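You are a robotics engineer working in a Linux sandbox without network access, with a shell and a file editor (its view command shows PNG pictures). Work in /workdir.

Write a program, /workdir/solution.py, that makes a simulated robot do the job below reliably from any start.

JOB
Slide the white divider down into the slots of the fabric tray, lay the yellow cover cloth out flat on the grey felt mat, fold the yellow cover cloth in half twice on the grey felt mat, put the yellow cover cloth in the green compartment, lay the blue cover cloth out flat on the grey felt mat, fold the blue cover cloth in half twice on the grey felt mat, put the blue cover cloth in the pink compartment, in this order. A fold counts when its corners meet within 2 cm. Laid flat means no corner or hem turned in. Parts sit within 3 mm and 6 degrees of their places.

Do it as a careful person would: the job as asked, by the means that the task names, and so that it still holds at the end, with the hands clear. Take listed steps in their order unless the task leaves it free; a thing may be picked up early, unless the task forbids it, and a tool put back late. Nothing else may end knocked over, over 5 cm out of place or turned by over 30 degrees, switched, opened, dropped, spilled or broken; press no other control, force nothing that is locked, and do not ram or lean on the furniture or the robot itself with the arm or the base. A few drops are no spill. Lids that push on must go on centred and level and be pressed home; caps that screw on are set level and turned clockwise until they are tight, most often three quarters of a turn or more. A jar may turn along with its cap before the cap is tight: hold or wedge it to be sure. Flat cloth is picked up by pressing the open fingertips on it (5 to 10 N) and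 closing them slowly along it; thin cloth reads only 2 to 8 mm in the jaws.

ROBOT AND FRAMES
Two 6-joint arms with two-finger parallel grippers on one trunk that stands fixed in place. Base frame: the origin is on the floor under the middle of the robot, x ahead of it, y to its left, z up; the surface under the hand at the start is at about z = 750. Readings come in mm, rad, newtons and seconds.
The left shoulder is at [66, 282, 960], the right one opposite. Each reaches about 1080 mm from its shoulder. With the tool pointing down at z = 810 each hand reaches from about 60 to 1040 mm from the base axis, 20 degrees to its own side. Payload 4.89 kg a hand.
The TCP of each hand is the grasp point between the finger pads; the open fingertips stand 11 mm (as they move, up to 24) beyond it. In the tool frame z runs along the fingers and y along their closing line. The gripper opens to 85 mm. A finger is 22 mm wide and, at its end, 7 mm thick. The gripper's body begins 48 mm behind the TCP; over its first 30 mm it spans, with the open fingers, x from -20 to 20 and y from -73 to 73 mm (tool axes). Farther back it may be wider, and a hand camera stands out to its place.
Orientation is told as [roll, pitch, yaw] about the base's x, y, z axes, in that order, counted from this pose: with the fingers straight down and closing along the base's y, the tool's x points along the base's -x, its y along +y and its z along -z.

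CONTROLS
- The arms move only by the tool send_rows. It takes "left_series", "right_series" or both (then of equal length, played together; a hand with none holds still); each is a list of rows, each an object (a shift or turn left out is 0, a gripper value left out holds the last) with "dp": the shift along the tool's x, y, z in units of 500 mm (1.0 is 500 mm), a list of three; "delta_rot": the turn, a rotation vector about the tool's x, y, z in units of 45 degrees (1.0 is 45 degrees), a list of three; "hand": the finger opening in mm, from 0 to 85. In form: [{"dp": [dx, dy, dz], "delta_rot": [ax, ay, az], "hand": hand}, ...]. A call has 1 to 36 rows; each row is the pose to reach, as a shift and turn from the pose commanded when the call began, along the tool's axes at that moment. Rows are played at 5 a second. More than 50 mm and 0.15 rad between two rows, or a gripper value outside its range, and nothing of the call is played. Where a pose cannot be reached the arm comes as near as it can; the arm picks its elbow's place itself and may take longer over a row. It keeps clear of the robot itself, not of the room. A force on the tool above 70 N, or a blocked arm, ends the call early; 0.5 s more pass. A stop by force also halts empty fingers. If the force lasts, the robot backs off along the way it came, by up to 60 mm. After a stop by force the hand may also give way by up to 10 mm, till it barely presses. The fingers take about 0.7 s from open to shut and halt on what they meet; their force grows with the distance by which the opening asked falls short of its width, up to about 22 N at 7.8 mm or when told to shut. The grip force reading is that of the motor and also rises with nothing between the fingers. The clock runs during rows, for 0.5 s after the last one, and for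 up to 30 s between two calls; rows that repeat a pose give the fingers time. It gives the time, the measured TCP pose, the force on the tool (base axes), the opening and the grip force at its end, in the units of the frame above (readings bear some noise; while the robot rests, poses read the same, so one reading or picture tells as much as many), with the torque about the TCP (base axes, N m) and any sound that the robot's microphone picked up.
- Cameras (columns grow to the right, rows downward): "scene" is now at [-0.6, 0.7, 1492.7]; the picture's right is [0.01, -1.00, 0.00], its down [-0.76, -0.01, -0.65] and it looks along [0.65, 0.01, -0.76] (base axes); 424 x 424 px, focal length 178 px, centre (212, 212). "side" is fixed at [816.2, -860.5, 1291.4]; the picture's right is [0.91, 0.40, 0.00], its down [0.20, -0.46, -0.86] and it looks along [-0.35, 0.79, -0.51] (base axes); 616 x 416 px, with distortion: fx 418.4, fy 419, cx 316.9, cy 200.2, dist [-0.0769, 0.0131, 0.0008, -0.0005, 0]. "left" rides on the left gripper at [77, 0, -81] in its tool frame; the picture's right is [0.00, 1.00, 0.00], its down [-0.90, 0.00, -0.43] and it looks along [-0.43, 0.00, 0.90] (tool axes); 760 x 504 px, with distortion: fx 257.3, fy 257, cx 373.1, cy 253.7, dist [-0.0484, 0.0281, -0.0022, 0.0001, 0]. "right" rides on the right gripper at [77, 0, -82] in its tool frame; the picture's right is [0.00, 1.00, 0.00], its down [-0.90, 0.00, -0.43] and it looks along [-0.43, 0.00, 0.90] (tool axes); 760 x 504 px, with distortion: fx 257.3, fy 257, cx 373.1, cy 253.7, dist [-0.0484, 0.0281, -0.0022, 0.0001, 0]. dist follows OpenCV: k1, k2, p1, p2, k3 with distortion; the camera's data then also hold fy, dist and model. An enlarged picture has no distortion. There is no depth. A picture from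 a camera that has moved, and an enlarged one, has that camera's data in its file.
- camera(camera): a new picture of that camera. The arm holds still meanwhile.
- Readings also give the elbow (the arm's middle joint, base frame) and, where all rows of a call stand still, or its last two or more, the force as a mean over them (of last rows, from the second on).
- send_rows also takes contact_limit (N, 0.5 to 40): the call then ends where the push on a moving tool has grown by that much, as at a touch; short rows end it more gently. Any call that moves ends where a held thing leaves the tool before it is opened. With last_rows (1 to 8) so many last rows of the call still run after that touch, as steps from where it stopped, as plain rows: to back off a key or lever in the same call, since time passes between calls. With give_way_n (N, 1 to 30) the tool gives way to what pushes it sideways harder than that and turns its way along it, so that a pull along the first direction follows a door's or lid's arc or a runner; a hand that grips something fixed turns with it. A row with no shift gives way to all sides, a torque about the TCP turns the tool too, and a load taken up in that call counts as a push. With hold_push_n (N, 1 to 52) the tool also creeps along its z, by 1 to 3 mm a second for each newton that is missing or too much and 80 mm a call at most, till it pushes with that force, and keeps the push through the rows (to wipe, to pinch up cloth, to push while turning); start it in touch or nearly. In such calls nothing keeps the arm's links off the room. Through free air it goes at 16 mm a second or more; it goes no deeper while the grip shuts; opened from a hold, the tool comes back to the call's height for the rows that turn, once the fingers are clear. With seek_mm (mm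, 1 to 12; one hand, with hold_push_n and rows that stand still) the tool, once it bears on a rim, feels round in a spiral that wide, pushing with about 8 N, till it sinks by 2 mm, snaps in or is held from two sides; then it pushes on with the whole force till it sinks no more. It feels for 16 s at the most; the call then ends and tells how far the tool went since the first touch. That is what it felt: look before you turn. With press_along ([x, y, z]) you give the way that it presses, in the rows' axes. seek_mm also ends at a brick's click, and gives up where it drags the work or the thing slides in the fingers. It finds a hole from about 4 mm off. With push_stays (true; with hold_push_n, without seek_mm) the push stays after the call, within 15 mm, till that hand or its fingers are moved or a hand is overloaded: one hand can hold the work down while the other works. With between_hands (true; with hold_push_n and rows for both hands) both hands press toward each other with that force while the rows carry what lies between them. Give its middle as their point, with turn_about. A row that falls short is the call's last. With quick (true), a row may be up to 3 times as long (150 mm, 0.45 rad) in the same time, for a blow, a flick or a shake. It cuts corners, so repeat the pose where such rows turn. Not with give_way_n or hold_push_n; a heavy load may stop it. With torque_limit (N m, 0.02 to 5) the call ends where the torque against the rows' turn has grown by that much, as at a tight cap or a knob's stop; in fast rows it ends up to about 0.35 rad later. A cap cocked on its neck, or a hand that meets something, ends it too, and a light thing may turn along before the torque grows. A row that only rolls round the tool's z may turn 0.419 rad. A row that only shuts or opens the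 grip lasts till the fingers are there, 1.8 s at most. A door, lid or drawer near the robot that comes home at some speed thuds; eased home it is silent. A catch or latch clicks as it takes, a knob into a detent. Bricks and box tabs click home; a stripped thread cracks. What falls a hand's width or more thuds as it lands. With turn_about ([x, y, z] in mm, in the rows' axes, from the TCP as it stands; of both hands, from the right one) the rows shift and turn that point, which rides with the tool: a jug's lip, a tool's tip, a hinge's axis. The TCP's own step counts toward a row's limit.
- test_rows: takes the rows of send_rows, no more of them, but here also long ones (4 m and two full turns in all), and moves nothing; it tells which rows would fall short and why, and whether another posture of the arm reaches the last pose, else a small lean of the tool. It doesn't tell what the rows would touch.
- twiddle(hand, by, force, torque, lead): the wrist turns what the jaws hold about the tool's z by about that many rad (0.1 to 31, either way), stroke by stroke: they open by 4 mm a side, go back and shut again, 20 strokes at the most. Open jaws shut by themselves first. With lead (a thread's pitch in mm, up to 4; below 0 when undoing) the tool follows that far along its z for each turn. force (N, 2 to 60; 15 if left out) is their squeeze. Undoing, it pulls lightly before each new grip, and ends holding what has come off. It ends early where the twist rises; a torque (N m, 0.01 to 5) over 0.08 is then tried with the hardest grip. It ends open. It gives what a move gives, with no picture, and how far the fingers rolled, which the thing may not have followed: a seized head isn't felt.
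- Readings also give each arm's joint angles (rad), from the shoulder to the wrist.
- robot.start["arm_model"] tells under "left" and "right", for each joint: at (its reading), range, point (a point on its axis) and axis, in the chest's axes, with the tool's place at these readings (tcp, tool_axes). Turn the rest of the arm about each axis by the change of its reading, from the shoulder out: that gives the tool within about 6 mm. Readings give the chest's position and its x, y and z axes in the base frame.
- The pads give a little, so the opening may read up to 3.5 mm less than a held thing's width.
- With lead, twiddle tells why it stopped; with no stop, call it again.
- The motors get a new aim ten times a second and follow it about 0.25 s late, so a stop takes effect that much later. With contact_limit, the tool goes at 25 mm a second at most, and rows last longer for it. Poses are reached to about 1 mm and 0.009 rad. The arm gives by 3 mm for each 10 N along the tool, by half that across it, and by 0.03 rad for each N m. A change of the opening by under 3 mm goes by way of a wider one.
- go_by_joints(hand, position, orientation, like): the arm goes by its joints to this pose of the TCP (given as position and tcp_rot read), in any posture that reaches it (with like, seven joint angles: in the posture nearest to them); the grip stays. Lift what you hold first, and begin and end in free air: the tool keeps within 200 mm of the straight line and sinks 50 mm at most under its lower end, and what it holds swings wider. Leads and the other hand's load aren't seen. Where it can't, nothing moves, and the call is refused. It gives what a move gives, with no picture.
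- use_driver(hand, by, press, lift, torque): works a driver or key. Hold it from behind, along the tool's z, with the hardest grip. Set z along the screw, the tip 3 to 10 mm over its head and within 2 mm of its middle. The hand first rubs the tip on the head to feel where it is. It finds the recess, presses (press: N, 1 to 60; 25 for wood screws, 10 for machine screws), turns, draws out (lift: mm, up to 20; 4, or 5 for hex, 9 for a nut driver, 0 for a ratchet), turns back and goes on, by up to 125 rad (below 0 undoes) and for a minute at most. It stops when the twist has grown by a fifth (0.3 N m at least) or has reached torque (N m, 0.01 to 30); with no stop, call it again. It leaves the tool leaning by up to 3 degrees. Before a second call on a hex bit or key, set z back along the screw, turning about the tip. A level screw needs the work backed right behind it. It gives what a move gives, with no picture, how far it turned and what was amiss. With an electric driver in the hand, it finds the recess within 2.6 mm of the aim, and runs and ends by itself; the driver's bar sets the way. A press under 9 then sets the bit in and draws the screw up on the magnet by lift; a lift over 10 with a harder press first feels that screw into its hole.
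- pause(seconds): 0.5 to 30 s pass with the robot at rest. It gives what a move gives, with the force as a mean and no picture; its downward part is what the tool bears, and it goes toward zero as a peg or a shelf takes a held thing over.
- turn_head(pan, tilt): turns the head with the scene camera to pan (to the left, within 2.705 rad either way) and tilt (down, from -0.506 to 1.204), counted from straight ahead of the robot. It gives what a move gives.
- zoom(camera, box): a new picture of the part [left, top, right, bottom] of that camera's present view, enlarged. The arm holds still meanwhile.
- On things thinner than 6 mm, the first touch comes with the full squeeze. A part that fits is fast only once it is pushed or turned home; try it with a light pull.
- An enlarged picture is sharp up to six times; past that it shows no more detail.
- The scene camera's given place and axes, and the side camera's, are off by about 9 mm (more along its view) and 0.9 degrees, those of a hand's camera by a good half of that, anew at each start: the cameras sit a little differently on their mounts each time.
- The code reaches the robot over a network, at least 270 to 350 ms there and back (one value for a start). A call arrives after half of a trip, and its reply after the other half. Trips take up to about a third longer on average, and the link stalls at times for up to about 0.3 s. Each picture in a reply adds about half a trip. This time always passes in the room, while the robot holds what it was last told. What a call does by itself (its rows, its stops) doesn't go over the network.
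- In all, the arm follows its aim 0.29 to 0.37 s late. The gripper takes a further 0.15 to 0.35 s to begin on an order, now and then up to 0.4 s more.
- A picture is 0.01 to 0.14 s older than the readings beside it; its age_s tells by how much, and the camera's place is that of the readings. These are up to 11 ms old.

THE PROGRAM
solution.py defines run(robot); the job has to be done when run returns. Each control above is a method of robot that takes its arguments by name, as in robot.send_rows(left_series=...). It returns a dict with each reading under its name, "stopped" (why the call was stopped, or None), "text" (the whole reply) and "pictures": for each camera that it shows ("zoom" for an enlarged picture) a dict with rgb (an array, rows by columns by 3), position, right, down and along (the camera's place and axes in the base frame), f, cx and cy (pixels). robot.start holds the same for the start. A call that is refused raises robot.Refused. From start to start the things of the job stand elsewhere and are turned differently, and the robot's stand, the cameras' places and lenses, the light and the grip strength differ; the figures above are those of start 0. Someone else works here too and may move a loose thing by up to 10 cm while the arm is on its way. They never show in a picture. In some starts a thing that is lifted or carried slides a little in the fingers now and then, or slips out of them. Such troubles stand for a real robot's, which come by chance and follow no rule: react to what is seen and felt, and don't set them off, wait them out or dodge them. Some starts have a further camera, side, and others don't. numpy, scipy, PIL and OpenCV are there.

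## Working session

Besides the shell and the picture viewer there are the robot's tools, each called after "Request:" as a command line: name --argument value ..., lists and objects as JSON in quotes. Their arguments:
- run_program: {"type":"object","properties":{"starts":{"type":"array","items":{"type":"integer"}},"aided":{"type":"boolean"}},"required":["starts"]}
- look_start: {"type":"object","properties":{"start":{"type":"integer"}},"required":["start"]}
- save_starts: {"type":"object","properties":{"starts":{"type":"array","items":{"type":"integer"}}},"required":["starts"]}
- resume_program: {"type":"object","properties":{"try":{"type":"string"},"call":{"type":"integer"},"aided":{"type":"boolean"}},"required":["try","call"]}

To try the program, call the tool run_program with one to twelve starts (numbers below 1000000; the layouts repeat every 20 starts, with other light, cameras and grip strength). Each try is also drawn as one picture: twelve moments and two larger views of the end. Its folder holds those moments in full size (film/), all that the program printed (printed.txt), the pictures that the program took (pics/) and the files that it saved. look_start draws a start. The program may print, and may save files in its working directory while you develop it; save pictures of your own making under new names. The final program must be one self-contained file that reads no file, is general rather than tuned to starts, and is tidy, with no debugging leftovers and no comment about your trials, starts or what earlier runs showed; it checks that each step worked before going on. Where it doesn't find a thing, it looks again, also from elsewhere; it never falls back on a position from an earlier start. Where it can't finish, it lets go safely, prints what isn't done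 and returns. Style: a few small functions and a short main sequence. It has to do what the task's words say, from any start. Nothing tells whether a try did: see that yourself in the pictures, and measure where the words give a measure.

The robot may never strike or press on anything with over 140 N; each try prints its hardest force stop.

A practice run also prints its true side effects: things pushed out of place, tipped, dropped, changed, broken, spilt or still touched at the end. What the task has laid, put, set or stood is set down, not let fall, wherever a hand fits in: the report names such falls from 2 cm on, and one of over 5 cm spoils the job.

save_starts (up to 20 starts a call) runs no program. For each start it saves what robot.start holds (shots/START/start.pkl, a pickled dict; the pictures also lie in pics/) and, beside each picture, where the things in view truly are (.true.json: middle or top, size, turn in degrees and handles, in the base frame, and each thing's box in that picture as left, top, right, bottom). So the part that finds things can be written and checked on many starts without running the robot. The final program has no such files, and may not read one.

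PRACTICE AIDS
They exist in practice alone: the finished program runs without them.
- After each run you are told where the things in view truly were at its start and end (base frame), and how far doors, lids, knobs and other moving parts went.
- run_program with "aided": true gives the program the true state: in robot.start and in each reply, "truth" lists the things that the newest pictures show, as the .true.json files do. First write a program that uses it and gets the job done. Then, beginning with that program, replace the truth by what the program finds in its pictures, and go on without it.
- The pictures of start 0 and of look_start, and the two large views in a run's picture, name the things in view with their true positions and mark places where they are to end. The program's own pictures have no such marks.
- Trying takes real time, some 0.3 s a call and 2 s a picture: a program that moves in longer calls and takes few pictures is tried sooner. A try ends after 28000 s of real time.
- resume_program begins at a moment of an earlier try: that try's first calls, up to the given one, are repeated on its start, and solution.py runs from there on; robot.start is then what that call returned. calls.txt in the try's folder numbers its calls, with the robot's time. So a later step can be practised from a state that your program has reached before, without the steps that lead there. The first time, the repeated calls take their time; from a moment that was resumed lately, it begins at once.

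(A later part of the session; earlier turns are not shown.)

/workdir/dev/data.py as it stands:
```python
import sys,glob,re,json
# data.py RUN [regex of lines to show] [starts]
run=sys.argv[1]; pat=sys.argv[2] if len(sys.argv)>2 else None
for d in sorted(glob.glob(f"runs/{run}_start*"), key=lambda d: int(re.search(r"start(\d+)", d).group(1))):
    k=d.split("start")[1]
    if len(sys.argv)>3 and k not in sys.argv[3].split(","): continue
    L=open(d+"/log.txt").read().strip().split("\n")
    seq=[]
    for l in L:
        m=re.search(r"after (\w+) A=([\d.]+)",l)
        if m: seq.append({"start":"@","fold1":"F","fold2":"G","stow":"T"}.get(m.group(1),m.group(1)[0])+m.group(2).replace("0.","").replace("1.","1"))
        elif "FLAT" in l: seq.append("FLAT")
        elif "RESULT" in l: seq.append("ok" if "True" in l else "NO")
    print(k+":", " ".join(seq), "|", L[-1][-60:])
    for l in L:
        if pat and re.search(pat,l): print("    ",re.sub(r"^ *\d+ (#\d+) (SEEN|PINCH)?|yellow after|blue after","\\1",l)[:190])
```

```bash
cd /workdir; python3 dev/data.py 059 'PARAMS|HALF|SLIP|fold2|!!' | sed 's/| open.*SPREAD/SP/' | grep -v RESULT
```

```text
0: @26 d39 s63 s81 i91 i91 s84 i88 s87 i93 i93 s90 i98 FLAT F50 ok G31 NO |   561 #196 END
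     #0PARAMS 0 56 False
     #182HALF [[-134,14,18],[-122,0,12],[137,12,10],[138,15,12]]
     #188 fold2 True l[626,8]y-90o56 w9.9 g22 r[626,-109]y90o56 w3.8 g4
     #189SLIP [[-107,-2,18],[-97,-13,13],[108,-4,13],[99,6,7]]
     #196 v16  fold2 A=0.31 box[172,154] around[186,174] short[35,4,20,25] dent-33 SP 93 flat93 [[-14,28,6],[10,-31,5],[25,-38,13],[-22,42,13]]
1: @33 d46 d52 s46 d57 s68 s80 i93 i94 s53 s70 s84 | <run_path>.Failed: dev time limit
     #0PARAMS 0 64 False
     #60!! stopped in row 3 (right hand): the held thing left the tool; the commanded pose is now the measured one w=2.8,0.0
2: @26 d36 s56 d52 s72 s91 i93 i94 s95 i97 FLAT F49 ok G27 NO |   476 #167 END
     #0PARAMS 30 74 False
     #153HALF [[144,4,8],[139,13,10],[-132,7,7],[-134,10,5]]
     #159 fold2 True l[628,5]y-90o74 w3.9 g21 r[628,-110]y90o74 w3.7 g21
     #160SLIP [[123,-17,8],[101,-1,7],[-82,12,7],[-94,12,6]]
     #167 v13  fold2 A=0.27 box[143,144] around[164,147] short[11,3,6,3] dent-7 SP 53 flat53 [[24,-24,10],[-3,6,10],[-14,12,12],[-6,6,9]]
3: @33 d52 s57 s47 s64 s64 d52 s71 s86 i87 s95 i100 i101 | <run_path>.Failed: dev time limit
     #0PARAMS 30 56 False
     #62!! stopped in row 4 (right hand): the held thing left the tool; the commanded pose is now the measured one w=2.1,0.8
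     #131!! stopped in row 5 (left hand): the held thing left the tool; the commanded pose is now the measured one w=36.4,39.8
4: @26 d44 s65 s68 s91 i99 i99 s96 i100 i100 s96 i100 i100 | <run_path>.Failed: dev time limit
     #0PARAMS 0 64 True
     #46!! stopped in row 6 (right hand): the held thing left the tool; the commanded pose is now the measured one w=28.9,33.4
     #51!! left hand out of reach, approached as far as the arm can: row 1 (row 1: joint 3 at its end (1 is at the shoulder); short w=3.7,2.5
     #67!! left hand out of reach, approached as far as the arm can: row 9 (row 9: joint 3 at its end (1 is at the shoulder); short w=2.7,2.0
5: @32 d52 s75 s94 i94 i96 s87 i92 i91 s95 i99 s88 d52 | <run_path>.Failed: dev time limit
     #0PARAMS 0 74 True
     #49!! stopped in row 6 (right hand): the held thing left the tool; the commanded pose is now the measured one w=29.8,27.4
     #140!! left hand out of reach, approached as far as the arm can: row 1 (row 1: joint 3 at its end (1 is at the shoulder); short w=2.3,2.1
     #162!! stopped in row 3 (right hand): the held thing left the tool; the commanded pose is now the measured one w=2.5,0.0
6: @26 d43 s68 s91 i99 FLAT F51 ok G30 NO |   295 #109 END
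     #0PARAMS 30 56 True
     #95HALF [[137,12,12],[-137,14,7],[-140,12,7],[138,10,6]]
     #101 fold2 True l[623,7]y-90o56 w9.6 g29 r[623,-112]y90o56 w2.8 g32
     #102SLIP [[115,-11,8],[-102,3,5],[-127,-13,9],[132,-20,7]]
     #109 v8  fold2 A=0.30 box[148,152] around[178,175] short[15,1,19,4] dent-15 SP 103 flat102 [[6,33,8],[-12,46,14],[-28,-34,5],[35,-45,20]]
7: @33 d43 s72 s73 s73 s76 d75 s79 s78 s72 d49 s60 | <run_path>.Failed: dev time limit
     #0PARAMS 30 64 True
     #51!! left hand out of reach, approached as far as the arm can: row 1 (row 1: joint 3 at its end (1 is at the shoulder); short w=4.1,1.9
     #62!! stopped in row 6 (right hand): the held thing left the tool; the commanded pose is now the measured one w=27.4,30.4
     #79!! left hand out of reach, approached as far as the arm can: row 1 (row 1: joint 3 at its end (1 is at the shoulder); short w=3.6,4.0
     #94!! left hand out of reach, approached as far as the arm can: row 1 (row 1: joint 3 at its end (1 is at the shoulder); short w=4.0,3.7
     #107!! stopped in row 5 (right hand): the held thing left the tool; the commanded pose is now the measured one w=29.6,0.0
     #117!! stopped in row 6 (right hand): the held thing left the tool; the commanded pose is now the measured one w=29.2,20.9
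     #122!! left hand out of reach, approached as far as the arm can: row 1 (row 1: joint 3 at its end (1 is at the shoulder); short w=2.6,3.6
     #134!! stopped in row 5 (left hand): the held thing left the tool; the commanded pose is now the measured one w=0.0,3.9
     #146!! stopped in row 4 (left hand): the held thing left the tool; the commanded pose is now the measured one w=0.0,2.5
8: @26 d45 s56 s57 s75 s92 i97 i100 s97 i99 i100 s96 i100 i100 | <run_path>.Failed: dev time limit
     #0PARAMS 0 74 True
     #48!! stopped in row 5 (right hand): the held thing left the tool; the commanded pose is now the measured one w=37.8,38.6
     #64!! stopped in row 6 (right hand): the held thing left the tool; the commanded pose is now the measured one w=30.0,30.2
     #83!! left hand out of reach, approached as far as the arm can: row 1 (row 1: joint 3 at its end (1 is at the shoulder); short w=2.7,3.0
9: @33 d50 s71 s72 s94 i100 FLAT F51 ok G29 NO |   326 #123 END
     #0PARAMS 0 56 True
     #82!! left hand out of reach, approached as far as the arm can: row 1 (row 1: joint 3 at its end (1 is at the shoulder); short w=2.7,2.3
     #110HALF [[138,9,5],[135,8,18],[-140,14,9],[-140,8,6]]
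     #115 fold2 True l[625,6]y-89o56 w4.0 g24 r[626,-114]y91o56 w2.8 g24
     #116SLIP [[110,8,5],[96,11,17],[-100,8,10],[-112,-3,12]]
     #123 v9  fold2 A=0.29 box[145,153] around[158,155] short[5,4,10,10] dent-15 SP 32 flat29 [[12,4,5],[-3,11,18],[-13,2,5],[5,-17,5]]
10: @26 d47 s66 s92 i97 FLAT F51 ok G27 NO |   289 #107 END
     #0PARAMS 30 64 True
     #51!! left hand out of reach, approached as far as the arm can: row 1 (row 1: joint 3 at its end (1 is at the shoulder); short w=3.5,2.1
     #93HALF [[139,14,10],[-135,14,11],[-134,8,11],[141,13,10]]
     #99 fold2 True l[626,5]y-90o64 w3.6 g25 r[627,-114]y90o64 w3.6 g8
     #100SLIP [[98,6,6],[-100,1,6],[-107,-6,13],[112,-1,12]]
     #107 v8  fold2 A=0.27 box[149,139] around[155,141] short[11,1,5,8] dent-8 SP 29 flat28 [[-4,4,13],[-13,9,11],[6,-7,5],[11,-6,5]]
11: @33 d40 s60 s92 i99 FLAT F51 ok G27 NO |   301 #108 END
     #0PARAMS 30 74 True
     #94HALF [[136,12,5],[133,10,18],[-137,11,14],[-118,2,18]]
     #100 fold2 True l[624,9]y-90o74 w3.5 g24 r[624,-109]y90o74 w3.8 g24
     #101SLIP [[113,-6,5],[96,-4,18],[-99,0,16],[-93,-10,19]]
     #108 v8  fold2 A=0.27 box[151,140] around[155,146] short[14,1,3,8] dent-11 SP 32 flat32 [[10,-4,6],[-7,1,22],[-12,14,10],[9,-10,5]]
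```

```bash
cd /workdir; ls; ls dev src; wc -l src/*.py; cat src/10_base.py
```

```text
__pycache__
dev
old
pics
runs
shots
solution.py
src
start0
dev:
all_left.png
all_right.png
build.sh
corners.py
data.py
e4.py
e5.py
e6.py
e7.py
e8.py
exp.py
exp2.py
exp3.py
f1.py
f2.py
f3.py
g1.py
g2.py
g3.py
g4.py
g5.py
g6.py
g7.py
grips.py
hooks.py
last.sh
lib0.py
lib3.py
logs.sh
m.png
m1.png
m2.py
mont.py
p.py
pick.py
reach.py
restore.py
sheet.py
strips.py
t.sh
t_cal.py
t_col.py
t_off.py
t_tray.py

src:
10_base.py
20_vision.py
30_divider.py
40_cloth.py
50_fold.py
60_main.py
  249 src/10_base.py
  214 src/20_vision.py
  122 src/30_divider.py
  329 src/40_cloth.py
  133 src/50_fold.py
   12 src/60_main.py
 1059 total
"""Fit the divider, then flatten, fold and stow the two cover cloths (mm, degrees, newtons)."""
import itertools
import re
from collections import namedtuple

import cv2
import numpy as np
from scipy.ndimage import gaussian_filter1d, minimum_filter1d
from scipy.optimize import least_squares
from scipy.spatial.transform import Rotation

HANDS = ("left", "right")
OUTWARD = {"left": 1.0, "right": -1.0}
FINGERS_DOWN = np.diag([-1.0, 1.0, -1.0])
CAMERA_IN_TOOL = np.array([77.0, 0.0, -82.0])
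CAMERA_PITCH = 25.5
YAW_LIMIT = 140.0
UP = np.array([0.0, 0.0, 1.0])


class Failed(Exception):
    """A step of the job could not be completed."""


# ---------------------------------------------------------------- geometry

def xyz(xy, z):
    return np.array([xy[0], xy[1], z], float)


def unit(v):
    return np.asarray(v, float) / np.linalg.norm(v)


def distance(a, b):
    return np.linalg.norm(np.subtract(a, b), axis=-1)


def heading(degrees):
    return np.array([np.cos(np.radians(degrees)), np.sin(np.radians(degrees))])


def bearing(v):
    return np.degrees(np.arctan2(v[1], v[0]))


def across(v):
    return np.array([-v[1], v[0]])


def wrap(angle, period=360.0, around=0.0):
    return (angle - around + period / 2) % period - period / 2 + around


def aim(yaw=0.0, pitch=0.0):
    """Tool angles; the fingers close along the bearing yaw + 90, the camera stands toward yaw + 180."""
    return np.array([0.0, pitch, yaw])


def tool_axes(angles):
    return Rotation.from_euler("xyz", angles, degrees=True).as_matrix() @ FINGERS_DOWN


class Pose(namedtuple("Pose", "pos angles grip", defaults=(None, None, None))):
    """A place of the TCP, tool angles and finger opening; what is None stays as it is."""

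    def shifted(self, by):
        return self._replace(pos=self.pos + by)


def tip_reach(opening):
    """How far the fingertips stand beyond the TCP."""
    return float(np.interp(opening, [0, 10, 25, 40, 60, 85], [24.2, 24.4, 23.8, 22.4, 18.7, 10.7]))


def tips_at(xy, z, angles, opening=0.0):
    """The pose that brings the middle of the fingertips to a point."""
    return Pose(xyz(xy, z) - tip_reach(opening) * tool_axes(angles)[:, 2], angles, opening)


def fingertips(pose):
    return pose.pos + tip_reach(pose.grip) * tool_axes(pose.angles)[:, 2]


def raised(poses, by):
    return {hand: pose.shifted(by * UP) for hand, pose in poses.items()}


def parked(hand):
    return Pose(np.array([580.0, OUTWARD[hand] * 340, 1020.0]), aim())


def hand_for(xy):
    return "left" if xy[1] > 0 else "right"


def other(hand):
    return HANDS[hand == "left"]


def eased(rows):
    """Shares of a move after each row, starting and ending slowly; no step exceeds 1 / rows."""
    ramp = int(min(3, rows / 2))
    count = max(1, int(np.ceil(rows)) + ramp)
    steps = np.minimum(np.minimum(np.arange(1, count + 1), np.arange(count, 0, -1)), ramp + 1)
    return np.cumsum(steps) / steps.sum()


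# ---------------------------------------------------------------- arms

class Arms:
    """Moves the hands to poses in the base frame and keeps the newest readings."""

    def __init__(self, robot):
        self.robot = robot
        self.readings = robot.start
        self.commanded = {hand: self.pose(hand) for hand in HANDS}

    def pose(self, hand):
        return Pose(np.array(self.readings[hand + "_position"], float), np.degrees(self.readings[hand + "_tcp_rot"]))

    def opening(self, hand):
        return self.readings[hand + "_grip_width"]

    def holds(self, hand):
        return 0.5 < self.opening(hand) < 16

    def wait(self, seconds):
        self.readings = self.robot.pause(seconds=seconds)

    def row(self, hand, pose):
        now = self.commanded[hand]
        axes = tool_axes(now.angles)
        turn = Rotation.from_matrix(axes.T @ tool_axes(pose.angles)).as_rotvec()
        row = {"dp": (axes.T @ (pose.pos - now.pos) / 500).tolist(), "delta_rot": (turn / (np.pi / 4)).tolist()}
        return row if pose.grip is None else {**row, "hand": float(pose.grip)}

    def play(self, paths, **options):
        """Plays one pose a row for each hand; tells why it stopped early, if it did."""
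        length = max(len(path) for path in paths.values())
        paths = {hand: path + path[-1:] * (length - len(path)) for hand, path in paths.items()}
        holding = [hand for hand in HANDS if self.holds(hand)]
        for first in range(0, length, 36):
            parts = {hand: path[first:first + 36] for hand, path in paths.items()}
            series = {hand + "_series": [self.row(hand, pose) for pose in part] for hand, part in parts.items()}
            self.readings = self.robot.send_rows(**series, **options)
            stop = self.readings["stopped"] or ("out of reach" if "out of reach" in self.readings["text"] else None)
            for hand, part in parts.items():
                reached = self.pose(hand)
                astray = stop or "hold_push_n" in options or distance(reached.pos, part[-1].pos) > 4
                self.commanded[hand] = reached if astray else part[-1]
            if stop and "left the tool" in stop and holding and all(map(self.holds, holding)):
                row = re.search(r"row (\d+)", stop)
                return self.play_on(paths, min(first + (int(row.group(1)) if row else 36), length - 1), options)
            if stop:
                return stop
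        return None

    def play_on(self, paths, row, options):
        """Leads from where the hands are into the paths at that row, and plays the rest."""
        lead = self.plan({hand: path[row] for hand, path in paths.items()})
        return self.play({hand: lead[hand] + path[row + 1:] for hand, path in paths.items()}, **options)

    def can_reach(self, *stages):
        stages = ({hand: parked(hand) for hand in stages[0]},) + stages
        series = {hand + "_series": [self.row(hand, stage[hand]) for stage in stages] for hand in stages[0]}
        return "fall short" not in self.robot.test_rows(**series)["text"]

    def plan(self, *stages, speed=200.0):
        """Eased straight moves; a stage gives each moving hand its next pose."""
        now = {hand: self.commanded[hand] for stage in stages for hand in stage}
        paths = {hand: [] for hand in now}
        for stage in stages:
            goals = {hand: stage.get(hand, Pose()) for hand in now}
            shifts = {h: 0 * UP if g.pos is None else g.pos - now[h].pos for h, g in goals.items()}
            turns = {h: 0 * UP if g.angles is None else g.angles - now[h].angles for h, g in goals.items()}
            rows = max(max(np.linalg.norm(shifts[h]) / (speed / 5), np.linalg.norm(turns[h]) / 8) for h in now)
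            for hand, (pos, angles, _) in now.items():
                paths[hand] += [Pose(pos + t * shifts[hand], angles + t * turns[hand], goals[hand].grip)
                                for t in eased(rows)]
            now = {hand: path[-1] for hand, path in paths.items()}
        return paths

    def move(self, *stages, speed=200.0, rest=0, **options):
        paths = self.plan(*stages, speed=speed)
        return self.play({hand: path + path[-1:] * rest for hand, path in paths.items()}, **options)

    def move_exactly(self, poses, within=0.8):
        """Moves there and takes out what the readings show to be left over."""
        for _ in range(4):
            stop = self.move(poses, speed=150)
            reached = {hand: self.pose(hand) for hand in poses}
            if stop or all(distance(reached[h].pos, pose.pos) < within
                           and distance(reached[h].angles, pose.angles) < within for h, pose in poses.items()):
                return stop
            self.commanded.update(reached)
        return None

    def let_go(self, hands, opening=30.0):
        self.move({hand: Pose(grip=opening) for hand in hands}, rest=3)
        self.move({hand: Pose(self.commanded[hand].pos - 80 * tool_axes(self.commanded[hand].angles)[:, 2])
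                   for hand in hands}, speed=120)


# ---------------------------------------------------------------- cameras

class View:
    """A picture with its camera; mount holds the camera's shift and turn from its reported place."""

    def __init__(self, picture, mount=np.zeros(6), gains=np.ones(3)):
        self.rgb, self.gains = np.asarray(picture["rgb"]), np.float32(gains)
        axes = np.array([picture["right"], picture["down"], picture["along"]], float)
        self.pos = np.asarray(picture["position"], float) + axes.T @ mount[:3]
        self.axes = Rotation.from_rotvec(mount[3:]).as_matrix() @ axes
        self.focal = np.array([picture["f"], picture.get("fy", picture["f"])])
        self.centre = np.array([picture["cx"], picture["cy"]]) - 0.5
        self.dist = np.asarray(picture.get("dist", np.zeros(5)), float)

    def pixels(self, points):
        local = (np.asarray(points, float) - self.pos) @ self.axes.T
        depth = np.maximum(local[..., 2], 1e-3)
        x, y = np.clip(local[..., 0] / depth, -3, 3), np.clip(local[..., 1] / depth, -3, 3)
        k1, k2, p1, p2, k3 = self.dist
        r2 = x * x + y * y
        radial = 1 + r2 * (k1 + r2 * (k2 + r2 * k3))
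        bent = np.stack([x * radial + 2 * p1 * x * y + p2 * (r2 + 2 * x * x),
                         y * radial + 2 * p2 * x * y + p1 * (r2 + 2 * y * y)], -1)
        return bent * self.focal + self.centre

    def on_plane(self, pixels, z):
        bent = (np.asarray(pixels, float).reshape(-1, 1, 2) - self.centre) / self.focal
        straight = cv2.undistortPoints(bent, np.eye(3), self.dist).reshape(-1, 2)
        rays = np.c_[straight, np.ones(len(straight))] @ self.axes
        return self.pos[:2] + rays[:, :2] * ((z - self.pos[2]) / rays[:, 2:])

    def shows(self, places, z):
        at = self.pixels(np.c_[places, np.full(len(places), z)])
        return bool(np.all((at > 4) & (at < np.array(self.rgb.shape[1::-1]) - 5)))

    def colours(self, points):
        """The colours seen at a grid of points; black where they lie outside the picture."""
        at = self.pixels(points).astype(np.float32)
        return cv2.remap(self.rgb.astype(np.float32), at[..., 0], at[..., 1], cv2.INTER_LINEAR) * self.gains


def camera_over(xy, z, yaw=0.0, tilt=0.0, grip=None):
    """The tool pose whose camera, at height z over xy, looks down, tilted by that much."""
    angles = aim(yaw, CAMERA_PITCH + tilt)
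    return Pose(xyz(xy, z) - tool_axes(angles) @ CAMERA_IN_TOOL, angles, grip)
```

```bash
cd /workdir; cat src/20_vision.py; cat src/40_cloth.py
```

```text
Colour = namedtuple("Colour", "hue spread palest deepest")


class Plan:
    """A picture resampled onto the level plane z, in hue (degrees), saturation and brightness."""

    def __init__(self, view, box, step=1.0):
        self.box, self.step = box, step
        rows, columns = (np.arange(-side / 2, side / 2 + step / 2, step) for side in box.size)
        self.grid = box.point(np.stack(np.meshgrid(rows, columns, indexing="ij"), -1))
        self.rgb = view.colours(np.dstack([self.grid, np.full(self.grid.shape[:2], box.z)]))
        self.hue, self.sat, self.val = cv2.split(cv2.cvtColor(self.rgb / 255, cv2.COLOR_RGB2HSV))

    def mask(self, colour):
        return ((np.abs(wrap(self.hue - colour.hue)) < colour.spread) & (self.val > 0.06)
                & (self.sat > colour.palest) & (self.sat < colour.deepest))

    def outlines(self, mask, closing=0.0, opening=0.0):
        """The outlines of a mask's patches in the base frame, anticlockwise, the largest first."""
        mask = mask.astype(np.uint8)
        for operation, size in ((cv2.MORPH_CLOSE, closing), (cv2.MORPH_OPEN, opening)):
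            cells = int(size / self.step) | 1
            mask = cv2.morphologyEx(mask, operation, cv2.getStructuringElement(cv2.MORPH_ELLIPSE, (cells, cells)))
        contours, _ = cv2.findContours(mask, cv2.RETR_EXTERNAL, cv2.CHAIN_APPROX_NONE)
        found = [self.grid[contour[:, 0, 1], contour[:, 0, 0]] for contour in contours if len(contour) > 20]
        return sorted((o if area(o) > 0 else o[::-1] for o in found), key=area, reverse=True)


class Box(namedtuple("Box", "centre size yaw z")):
    """A level rectangle; its first side lies along the bearing yaw."""

    @classmethod
    def around(cls, points, z):
        centre, size, yaw = cv2.minAreaRect(np.asarray(points, np.float32))
        if size[0] < size[1]:
            size, yaw = size[::-1], yaw + 90
        return cls(np.array(centre), np.array(size), wrap(yaw, 180), z)

    @property
    def axes(self):
        return np.array([heading(self.yaw), heading(self.yaw + 90)])

    @property
    def corners(self):
        return self.point(np.array([[1, 1], [-1, 1], [-1, -1], [1, -1]]) * self.size / 2)

    def point(self, local):
        return self.centre + np.asarray(local, float) @ self.axes

    def local(self, points):
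        return (np.asarray(points, float) - self.centre) @ self.axes.T

    def outside(self, points):
        """How far points lie outside the nearest side (negative inside)."""
        return np.max(np.abs(self.local(points)) - np.asarray(self.size) / 2, axis=-1)

    def sized(self, *size):
        return self._replace(size=np.array(size, float))

    def facing(self, yaw):
        """The same rectangle, with that side first which lies nearest to the bearing."""
        quarters = round((yaw - self.yaw) / 90)
        return self._replace(yaw=self.yaw + 90 * quarters, size=np.roll(self.size, quarters))


def square(centre, side, z):
    return Box(np.asarray(centre, float), np.array([side, side], float), 0.0, z)


TABLE = Box(np.array([650.0, 0.0]), np.array([800.0, 1400.0]), 0.0, 750.0)
MAT_SIZE = np.array([380.0, 380.0])


def area(outline):
    x, y = np.transpose(outline)
    return (x @ np.roll(y, -1) - y @ np.roll(x, -1)) / 2


def best_box(plan, masks, size, closing=0.0, tolerance=0.15):
    """The rectangle round the patch that is most like one of that size, or None."""
    best, least = None, tolerance
    for mask in masks:
        for outline in plan.outlines(mask, closing, opening=6)[:6]:
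            box = Box.around(outline, plan.box.z)
            misfit = max(np.abs(box.size / size - 1).max(), 0.5 * abs(area(outline) / np.prod(size) - 1))
            if misfit < least:
                best, least = outline, misfit
    return None if best is None else fit_box(best, plan.box.z)


def fit_box(outline, z):
    """The rectangle along which most of the outline runs."""
    def misfit(p):
        return Box(p[:2], p[2:4], p[4], z).outside(outline[::3])
    box = Box.around(outline, z)
    p = least_squares(misfit, np.r_[box.centre, box.size, box.yaw], loss="cauchy", f_scale=2.0).x
    return Box(p[:2], p[2:4], p[4], z)


def steps_along(view, starts, outward, z, reach, shade):
    """Where shade(colours) rises most steeply on lines through starts; also by how much."""
    offsets = np.arange(-reach, reach + 0.1, 0.25)
    lines = starts[:, None] + offsets[:, None] * outward
    colours = view.colours(np.dstack([lines, np.full(lines.shape[:2], z)]))
    slope = gaussian_filter1d(shade(colours), 4.0, axis=1, order=1, mode="nearest")
    peak = np.maximum(slope - 0.6 * slope.max(1, keepdims=True), 0)
    peak *= np.abs(offsets - offsets[slope.argmax(1)][:, None]) < 3
    seen = (colours.sum(2).min(1) > 0) & (peak.sum(1) > 0)
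    found = starts + (peak @ offsets / np.maximum(peak.sum(1), 1e-9))[:, None] * outward
    return found[seen], slope.max(1)[seen]


# ---------------------------------------------------------------- the mat and the cameras' mounts

def find_mat(view):
    plan = Plan(view, TABLE, step=4.0)
    smooth = cv2.GaussianBlur(plan.val, (0, 0), 1.0)
    masks = ((smooth < level) & (smooth > 0.4 * level) & (plan.sat < 0.3) for level in np.arange(0.2, 0.8, 0.04))
    mat = best_box(plan, masks, MAT_SIZE)
    return mat and mat.facing(0)


def first_change(rgb):
    smooth = gaussian_filter1d(rgb, 4.0, axis=1)
    change = np.abs(smooth / (smooth[:, :16].mean(1, keepdims=True) + 1) - 1).max(2)
    return np.maximum.accumulate(np.clip(change, 0.12, 0.4), axis=1)


def brightening(rgb):
    return rgb.min(2) / (rgb.min(2)[:, :8].mean(1, keepdims=True) + 1)


def mat_edge_pixels(view, mat, reach, shade):
    pixels = []
    for side in range(4):
        outward = heading(mat.yaw + 90 * side)
        starts = mat.centre + outward * mat.size[side % 2] / 2 + np.outer(np.linspace(-170, 170, 35), across(outward))
        points, rise = steps_along(view, starts, outward, mat.z, reach, shade)
        pixels += list(view.pixels(np.c_[points, np.full(len(points), mat.z)])[rise > 0.012])
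    return np.reshape(pixels, (-1, 2))


def fit_mount(pictures, mat):
    """The camera's mount and the mat's place that make the mat's edges agree in all pictures."""
    def unpack(p):
        return p[:6], Box(p[6:8], MAT_SIZE, p[8], p[9])

    def misfit(p, edges):
        mount, box = unpack(p)
        gaps = [box.outside(View(picture, mount).on_plane(pixels, box.z))
                for picture, pixels in zip(pictures, edges) if len(pixels)]
        priors = np.r_[mount[:3] / 30, mount[3:] / 0.06, (box.z - TABLE.z) / 30]
        return np.concatenate(gaps + [np.repeat(priors, 12) / 3])

    p = np.r_[np.zeros(6), mat.centre, mat.yaw, mat.z]
    for reach, shade, scale in ((45, first_change, 8.0), (16, first_change, 3.0),
                                (10, brightening, 1.0), (4, brightening, 0.4)):
        mount, mat = unpack(p)
        edges = [mat_edge_pixels(View(picture, mount), mat, reach, shade) for picture in pictures]
        p = least_squares(misfit, p, args=(edges,), loss="cauchy", f_scale=scale, x_scale="jac").x
    return unpack(p)


class Eyes:
    """The hand cameras, with their mounts and colour casts measured on the grey mat."""

    def __init__(self, arms):
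        self.arms, self.robot = arms, arms.robot
        self.mounts = {hand: np.zeros(6) for hand in HANDS}
        self.gains = {hand: np.ones(3) for hand in HANDS}
        self.mat = find_mat(View(self.robot.start["pictures"]["scene"])) or self.search(find_mat, "grey mat")
        for hand in HANDS:
            self.calibrate(hand)

    def picture_from(self, hand, pose):
        self.arms.move({hand: pose, other(hand): parked(other(hand))}, rest=2)
        return self.robot.camera(camera=hand)["pictures"][hand]

    def calibrate(self, hand):
        side, pictures = OUTWARD[hand], []
        for yaw, tilt, z in ((-80 * side, -20, 1040), (0, -25, 1020), (0, -10, 1100),
                             (80 * side, 15, 1040), (90 * side, -16, 1160)):
            xy = self.mat.centre + heading(yaw) * (np.tan(np.radians(tilt)) * (z - TABLE.z) + 30)
            pictures.append(self.picture_from(hand, camera_over(xy, z, yaw, tilt, grip=0)))
        self.mounts[hand], self.mat = fit_mount(pictures, self.mat)
        felt = Plan(View(pictures[-1], self.mounts[hand]), self.mat.sized(300, 300), step=4.0).rgb
        grey = np.median(felt.reshape(-1, 3), axis=0)
        self.gains[hand] = grey.mean() / grey

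    def zoom(self, hand, box):
        picture = self.robot.zoom(camera=hand, box=box)["pictures"]["zoom"]
        return View(picture, self.mounts[hand], self.gains[hand])

    def look(self, xy, half=230.0):
        """An enlarged picture from straight above xy that shows that far to each side."""
        hand = hand_for(np.subtract(xy, [0, 40]))
        height = float(np.clip(1.95 * half, 220, 450))
        pose = camera_over(xy, TABLE.z + height, 90 * OUTWARD[hand], -16, grip=85)
        self.arms.move({hand: pose, other(hand): parked(other(hand))}, rest=2)
        return self.zoom(hand, [150, 15, 596, 305])

    def search(self, finder, name, near=(0.0, 0.0)):
        """What the finder makes of wide pictures of the table, taken from one place after another."""
        side = OUTWARD[hand_for(near)]
        for y in (300, -300, 0, 450, -450):
            xy = TABLE.centre + [0, side * y]
            hand = hand_for(xy)
            picture = self.picture_from(hand, camera_over(xy, 1150, 90 * OUTWARD[hand], -10, grip=85))
            found = finder(View(picture, self.mounts[hand], self.gains[hand]))
            if found is not None:
                return found
        raise Failed(f"the {name} was not found")


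# ---------------------------------------------------------------- seeing a cloth

CLOTH_COLOURS = {"yellow": Colour(48, 12, 0.42, 1.01), "blue": Colour(217, 25, 0.26, 1.01)}
CLOTH_SIDE = 277.0
Corner = namedtuple("Corner", "tip inward angle bend index")


def cloth_in(view, colour, region, step=1.0):
    """The outline of the largest patch of that colour and of a cloth's size, a point each millimetre."""
    plan = Plan(view, region, step)
    found = [ring for ring in plan.outlines(plan.mask(CLOTH_COLOURS[colour]), closing=9, opening=3)
             if 5000 < area(ring) and Box.around(ring, 0).size[0] < 1.6 * CLOTH_SIDE]
    if not found:
        return None
    ring = gaussian_filter1d(found[0], 1.0, axis=0, mode="wrap")
    ring = np.vstack([ring, ring[:1]])
    run = np.r_[0, np.cumsum(distance(ring[1:], ring[:-1]))]
    return np.transpose([np.interp(np.arange(0, run[-1]), run, ring[:, k]) for k in (0, 1)])


def find_cloth(eyes, colour, near=None, z=None):
    """The cloth's whole outline, seen from straight above."""
    z = z or eyes.mat.z + 2
    for _ in range(4):
        if near is None:
            near = eyes.search(lambda view: cloth_in(view, colour, TABLE.sized(560, 1080), 3.0),
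                               f"{colour} cloth", eyes.mat.centre + [0, 100]).mean(0)
        view = eyes.look(near)
        outline = cloth_in(view, colour, square(near, 640, z))
        if outline is not None and view.shows(outline, z):
            return outline
        near = None if outline is None else Box.around(outline, z).centre
    raise Failed(f"the {colour} cloth could not be seen whole")


def side_from(outline, index, way):
    """Direction of the outline as it leaves a point, and how far it strays from a line."""
    points = outline[(index + way * np.arange(5, 36)) % len(outline)]
    centred = points - points.mean(0)
    direction = np.linalg.svd(centred)[2][0]
    direction *= np.sign(direction @ (points[-1] - points[0]))
    return direction, np.std(centred @ across(direction))


def corners_of(outline):
    """The outline's outward corners."""
    ahead, behind = np.roll(outline, -14, 0) - outline, np.roll(outline, 14, 0) - outline
    angles = (bearing(behind.T) - bearing(ahead.T)) % 360
    corners = []
    for index in np.flatnonzero((angles < 145) & (angles == minimum_filter1d(angles, 25, mode="wrap"))):
        (first, bend_a), (second, bend_b) = (side_from(outline, index, way) for way in (1, -1))
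        angle = (bearing(second) - bearing(first)) % 360
        if angle < 150:
            inward = heading(bearing(first) + angle / 2)
            corners.append(Corner(outline[index] - inward, inward, angle, max(bend_a, bend_b), index))
    return corners


def trueness(corner):
    """Near 1 for what looks like one of the cloth's own corners lying free."""
    width = 22 if corner.angle > 88 else 60
    return np.exp(-((corner.angle - 88) / width) ** 2 - (corner.bend / 3.0) ** 2)


def meeting_point(first, second):
    """Where the straight lines through two sets of points meet."""
    normals = [np.linalg.svd(points - points.mean(0), full_matrices=False)[2][1] for points in (first, second)]
    return np.linalg.solve(normals, [normal @ points.mean(0) for normal, points in zip(normals, (first, second))])


def quad_of(outline):
    """The four places where a spread cloth's edges would meet if its corners lay flat, anticlockwise."""
    count = len(outline)
    tips = [distance(outline, corner).argmin() for corner in Box.around(outline, 0).corners]
    return np.array([meeting_point(*(outline[(tip + way * np.arange(45, 150)) % count] for way in (1, -1)))
                     for tip in tips])


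def shortfalls(outline, box):
    """How far the outline stays from each corner of the rectangle."""
    return distance(box.corners[:, None], outline).min(1)


def openness(outline):
    return area(outline) / CLOTH_SIDE ** 2


def lies_flat(outline, mat):
    """Whether the outline is the cloth's full square, with all four corners out, wholly on the mat."""
    if not 0.955 < openness(outline) < 1.06 or mat.outside(outline).max() > -3:
        return False
    quad = quad_of(outline)
    return (distance(quad, np.roll(quad, 1, 0)).min() > CLOTH_SIDE - 16
            and distance(quad[:, None], outline).min(1).max() < 7)


# ---------------------------------------------------------------- pinching

CORNER_PINCH = (16.0, 60.0)
TOP_LAYER_PINCH = (42.0, 36.0)
THICK_GRIP = 3.6
HAND_PARTS = np.array([[0, 0, 52], [0, 45, 28], [0, -45, 28], [88, 0, 32], [-45, 0, 25]], float)


def level_of(xy, mat):
    return mat.z + 2 if mat.outside(xy) < 0 else TABLE.z + 1


def footprint(pose):
    """The corners of the patch that the open fingertips cover."""
    return Box(pose.pos[:2], np.array([22, pose.grip + 14]), pose.angles[2], 0).corners


def hands_clear(poses):
    """Whether two upright hands in these poses, with their cameras, keep apart."""
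    left, right = (pose.pos[:2] + HAND_PARTS[:, :2] @ tool_axes(pose.angles)[:2, :2].T for pose in poses.values())
    return (distance(left[:, None], right) - HAND_PARTS[:, 2:] - HAND_PARTS[:, 2]).min() > 10


def corner_pose(corner, mat, near_yaw=0.0, pinch_size=CORNER_PINCH):
    """Open fingers to both sides of the corner, set deeper if the mat's edge would lie between them."""
    depth, opening = pinch_size
    angles = aim(wrap(bearing(corner.inward), 180, near_yaw))
    poses = [tips_at(xy, level_of(xy, mat) + 2, angles, width)
             for deeper, width in ((0, opening), (6, 0.75 * opening), (14, 0.7 * opening), (22, 0.7 * opening))
             for xy in [corner.tip + (depth + deeper) * corner.inward]]
    return next((pose for pose in poses if abs(np.sign(mat.outside(footprint(pose))).sum()) == 4), poses[0])


def shut_on_cloth(arms, hands):
    """Presses the open fingertips down and shuts them slowly."""
    for _ in range(3):
        widest = max(arms.opening(hand) for hand in hands)
        shares = [1, 1, 1, *np.arange(widest - 10, 19, -10) / widest, 0, 0]
        if not arms.play({hand: [arms.commanded[hand]._replace(grip=min(share * arms.opening(hand), 85))
                                 for share in shares] for hand in hands}, hold_push_n=7.5):
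            return


def pinch(arms, poses, lift=45.0):
    """Pinches the cloth up at these poses and lifts it a little; tells if every hand holds."""
    if arms.move(raised(poses, 80)) or arms.move_exactly(raised(poses, 25), 2.0) or arms.move(poses, speed=100):
        return False
    shut_on_cloth(arms, poses)
    arms.move({hand: pose.shifted(lift * UP)._replace(grip=0) for hand, pose in poses.items()}, speed=100, rest=2)
    return all(arms.holds(hand) for hand in poses)


def put_back(arms, poses):
    """Undoes a pinch that did not take as it should."""
    holding = {hand: Pose(pose.pos + 12 * UP) for hand, pose in poses.items() if arms.holds(hand)}
    if holding:
        arms.move(holding, speed=100)
    arms.let_go(poses)


# ---------------------------------------------------------------- laying a cloth flat

RELEASE_HEIGHT = 25.0
SHAKE = False


def draw_out(arms, mat, hand, turn=0.0):
    """Lets the cloth hang from one hand and trails it across the mat; gives the place where it was let go."""
    way = unit([1.0, -OUTWARD[hand]])
    now = arms.commanded[hand]
    angles = aim(np.clip(now.angles[2] + turn, -YAW_LIMIT, YAW_LIMIT))
    end = tips_at(mat.centre + 170 * way, mat.z + RELEASE_HEIGHT, angles)
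    top = end.shifted(xyz(-385 * way, 365))
    arms.move({hand: Pose(xyz(now.pos + 0.2 * (top.pos - now.pos), max(now.pos[2], mat.z + 220)))},
              {hand: top, other(hand): parked(other(hand))}, rest=4)
    arms.move({hand: end}, speed=120, rest=1)
    arms.let_go([hand])
    return end.pos[:2]


def draw(arms, mat, tray, corners, pinch_size):
    """Draws the cloth out by the first corner within reach; gives the places of doubtful grips."""
    for corner in corners:
        for hand in (hand_for(corner.tip), other(hand_for(corner.tip))):
            turn = wrap(-45 * OUTWARD[hand] - bearing(-corner.inward))
            start = {hand: corner_pose(corner, mat, np.clip(-turn / 2, -45, 45), pinch_size)}
            if tray.outside(footprint(start[hand])).min() > 12 and arms.can_reach(raised(start, 100), start):
                arms.move({other(hand): parked(other(hand))})
                if not pinch(arms, start):
                    put_back(arms, start)
                    return [corner.tip]
                doubtful = arms.opening(hand) > THICK_GRIP or pinch_size != CORNER_PINCH
                return [draw_out(arms, mat, hand, turn)][:doubtful]
    raise Failed("no corner of the cloth is within reach")


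def abreast(mat, x, gap, height, angles):
    return {hand: tips_at((x, mat.centre[1] + OUTWARD[hand] * gap / 2), mat.z + height, angles[hand]) for hand in HANDS}


def swing(starts, ends, steps=4):
    """Stages on which the hands rise and circle each other at a steady distance."""
    (middle, line), (goal, _) = (((poses["left"].pos + poses["right"].pos) / 2, poses["left"].pos - poses["right"].pos)
                                 for poses in (starts, ends))
    turn, gap = wrap(90 - bearing(line)), np.linalg.norm(line[:2]) - 8
    return [{hand: Pose(xyz(middle[:2] + t * (goal - middle)[:2]
                            + OUTWARD[hand] * gap / 2 * heading(bearing(line) + t * turn),
                            middle[2] + np.sqrt(t) * (goal - middle)[2]), starts[hand].angles + aim(t * turn), 0)
             for hand in HANDS} for t in np.linspace(0, 1, steps + 1)[1:]]


def plan_spread(arms, mat, tray, pair, middle):
    """How both hands can take a pair of corners: their poses, the way up, the way to trail; or None."""
    pair = sorted(pair, key=lambda corner: -corner.tip[1])
    for left, right in (pair, pair[::-1]):
        line = left.tip - right.tip
        turn, way = wrap(90 - bearing(line)), np.sign(across(line) @ (middle - left.tip))
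        starts = {"left": corner_pose(left, mat, -turn / 2), "right": corner_pose(right, mat, -turn / 2)}
        tops = abreast(mat, mat.centre[0] - 180 * way, 0, 296, {hand: aim() for hand in HANDS})
        rise = swing(starts, tops, 2 if abs(turn) < 25 else 4)
        if (abs(turn) < 100 and hands_clear(starts)
                and min(tray.outside(footprint(pose)).min() for pose in starts.values()) > 12
                and arms.can_reach(raised(starts, 80), starts, *rise)):
            return starts, rise, way
    return None


def stretch(arms):
    """Parts the hands until the cloth between them is nearly taut; gives their distance."""
    start = dict(arms.commanded)
    steps = np.arange(2.5, max(340 - distance(start["left"].pos, start["right"].pos), 10) / 2, 2.5)
    arms.play({hand: [start[hand].shifted([0, OUTWARD[hand] * step, 0]) for step in steps] for hand in HANDS},
              contact_limit=1.5)
    return distance(arms.commanded["left"].pos, arms.commanded["right"].pos)


def shake(arms):
    """Flaps the hanging cloth to and fro."""
    swings = (50, 50, -50, -50, 50, 50, -50, -50, 50, -50, 50, -50, 0, 0, 0, 0, 0, 0, 0, 0)
    arms.play({hand: [arms.commanded[hand].shifted([x, 0, 0]) for x in swings] for hand in HANDS}, quick=True)


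def spread(arms, mat, starts, rise, way, stubborn):
    """Lifts the cloth by two corners, pulls it taut and trails it onto the mat; gives doubtful places."""
    if not pinch(arms, starts):
        put_back(arms, starts)
        return [pose.pos[:2] for pose in starts.values()]
    thick = [hand for hand in HANDS if arms.opening(hand) > THICK_GRIP]
    arms.move(*rise, rest=3)
    gap = stretch(arms)
    if stubborn:
        shake(arms)
    holding = [hand for hand in HANDS if arms.holds(hand)]
    if len(holding) < 2:
        return [draw_out(arms, mat, hand) for hand in holding]
    ends = abreast(mat, mat.centre[0] + way * (CLOTH_SIDE / 2 - 10), gap - 6, RELEASE_HEIGHT,
                   {hand: pose.angles for hand, pose in rise[-1].items()})
    arms.move(ends, speed=110, rest=1)
    arms.let_go(HANDS)
    return [ends[hand].pos[:2] for hand in (thick if 235 < gap < 295 else HANDS)]


def pair_merit(outline, a, b):
    """How much two corners look like the ends of one of the cloth's edges."""
    span = distance(a.tip, b.tip)
    along = min((a.index - b.index) % len(outline), (b.index - a.index) % len(outline))
    if not 170 < span < 1.1 * CLOTH_SIDE:
        return -np.inf
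    return (min(span / CLOTH_SIDE, 1) + 0.5 * np.exp(-((along - CLOTH_SIDE) / 30) ** 2)
            + 0.2 * abs(a.tip[1] - b.tip[1]) / span)


def squared(quad):
    """The corners of the fully spread cloth that lie nearest to these."""
    spokes = (quad - quad.mean(0)) @ [1, 1j]
    yaw = np.degrees(np.angle(spokes @ (-1j) ** np.arange(4)))
    return quad.mean(0) + (CLOTH_SIDE + 3) / np.sqrt(2) * heading(yaw + 90 * np.arange(4)).T


def smooth(arms, mat, quad):
    """Strokes the corners outward with the shut fingertips, two at a time."""
    goals, ordered = squared(quad), np.argsort(quad[:, 0])
    for pair in (ordered[:2], ordered[2:]):
        index = dict(zip(HANDS, pair[np.argsort(-quad[pair, 1])]))
        inward = {hand: unit(quad.mean(0) - quad[i]) for hand, i in index.items()}

        def tips(corners, depth, height):
            return {hand: tips_at(corners[i] + depth * inward[hand], mat.z + height,
                                  aim(wrap(bearing(inward[hand]), 180))) for hand, i in index.items()}
        arms.move(tips(quad, 42, 70))
        arms.move(tips(quad, 42, 9), tips(quad, 20, 4), speed=70)
        rows = [tips(quad + share * (goals - quad), 20, 4) for share in (0, 0, 0, 0.15, 0.4, 0.65, 0.9, 1, 1)]
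        arms.play({hand: [row[hand] for row in rows] for hand in HANDS}, hold_push_n=3.5)
        arms.move(raised(arms.commanded, 60))


def unfold(arms, mat, tray, outline, doubts, chance, afresh):
    """Spreads the cloth by two corners if it can, else draws it out by one; gives the doubtful places."""
    corners = corners_of(outline)
    worth = {corner.index: trueness(corner) + 0.1 * chance.random()
             - 0.7 * any(distance(corner.tip, place) < 50 for place in doubts) for corner in corners}
    pairs = sorted(((pair_merit(outline, a, b) + worth[a.index] + worth[b.index], (a, b))
                    for a, b in itertools.combinations(corners, 2)), key=lambda entry: -entry[0])
    if not afresh and mat.outside(outline.mean(0)) < 0:
        for merit, pair in pairs:
            plan = merit > 1.7 and plan_spread(arms, mat, tray, pair, outline.mean(0))
            if plan:
                return spread(arms, mat, *plan, SHAKE)
    pinch_size = TOP_LAYER_PINCH if afresh and chance.random() < 0.4 else CORNER_PINCH
    return draw(arms, mat, tray, sorted(corners, key=lambda corner: -worth[corner.index]), pinch_size)


def lay_flat(arms, eyes, tray, colour, near=None):
    """Works on the cloth until it is seen to lie flat on the mat; gives its outline."""
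    mat, chance = eyes.mat, np.random.default_rng(0)
    doubts, history, smoothed = [], [], []
    for _ in range(45):
        outline = find_cloth(eyes, colour, near)
        if lies_flat(outline, mat):
            return outline
        share = openness(outline)
        if share > 0.8 and mat.outside(outline).max() < 0 and len(smoothed) < (2 if share > 0.9 else 1):
            smooth(arms, mat, quad_of(outline))
            smoothed.append(share)
            continue
        history.append(share)
        afresh = share < 0.9 and len(history) > 3 and max(history[-3:]) < max(history[:-3]) + 0.1
        doubts = unfold(arms, mat, tray, outline, doubts, chance, afresh)
        history, smoothed = [] if afresh else history, []
        near = mat.centre if not doubts or mat.outside(doubts[0]) < 0 else doubts[0]
    raise Failed(f"the {colour} cloth could not be laid flat")
```

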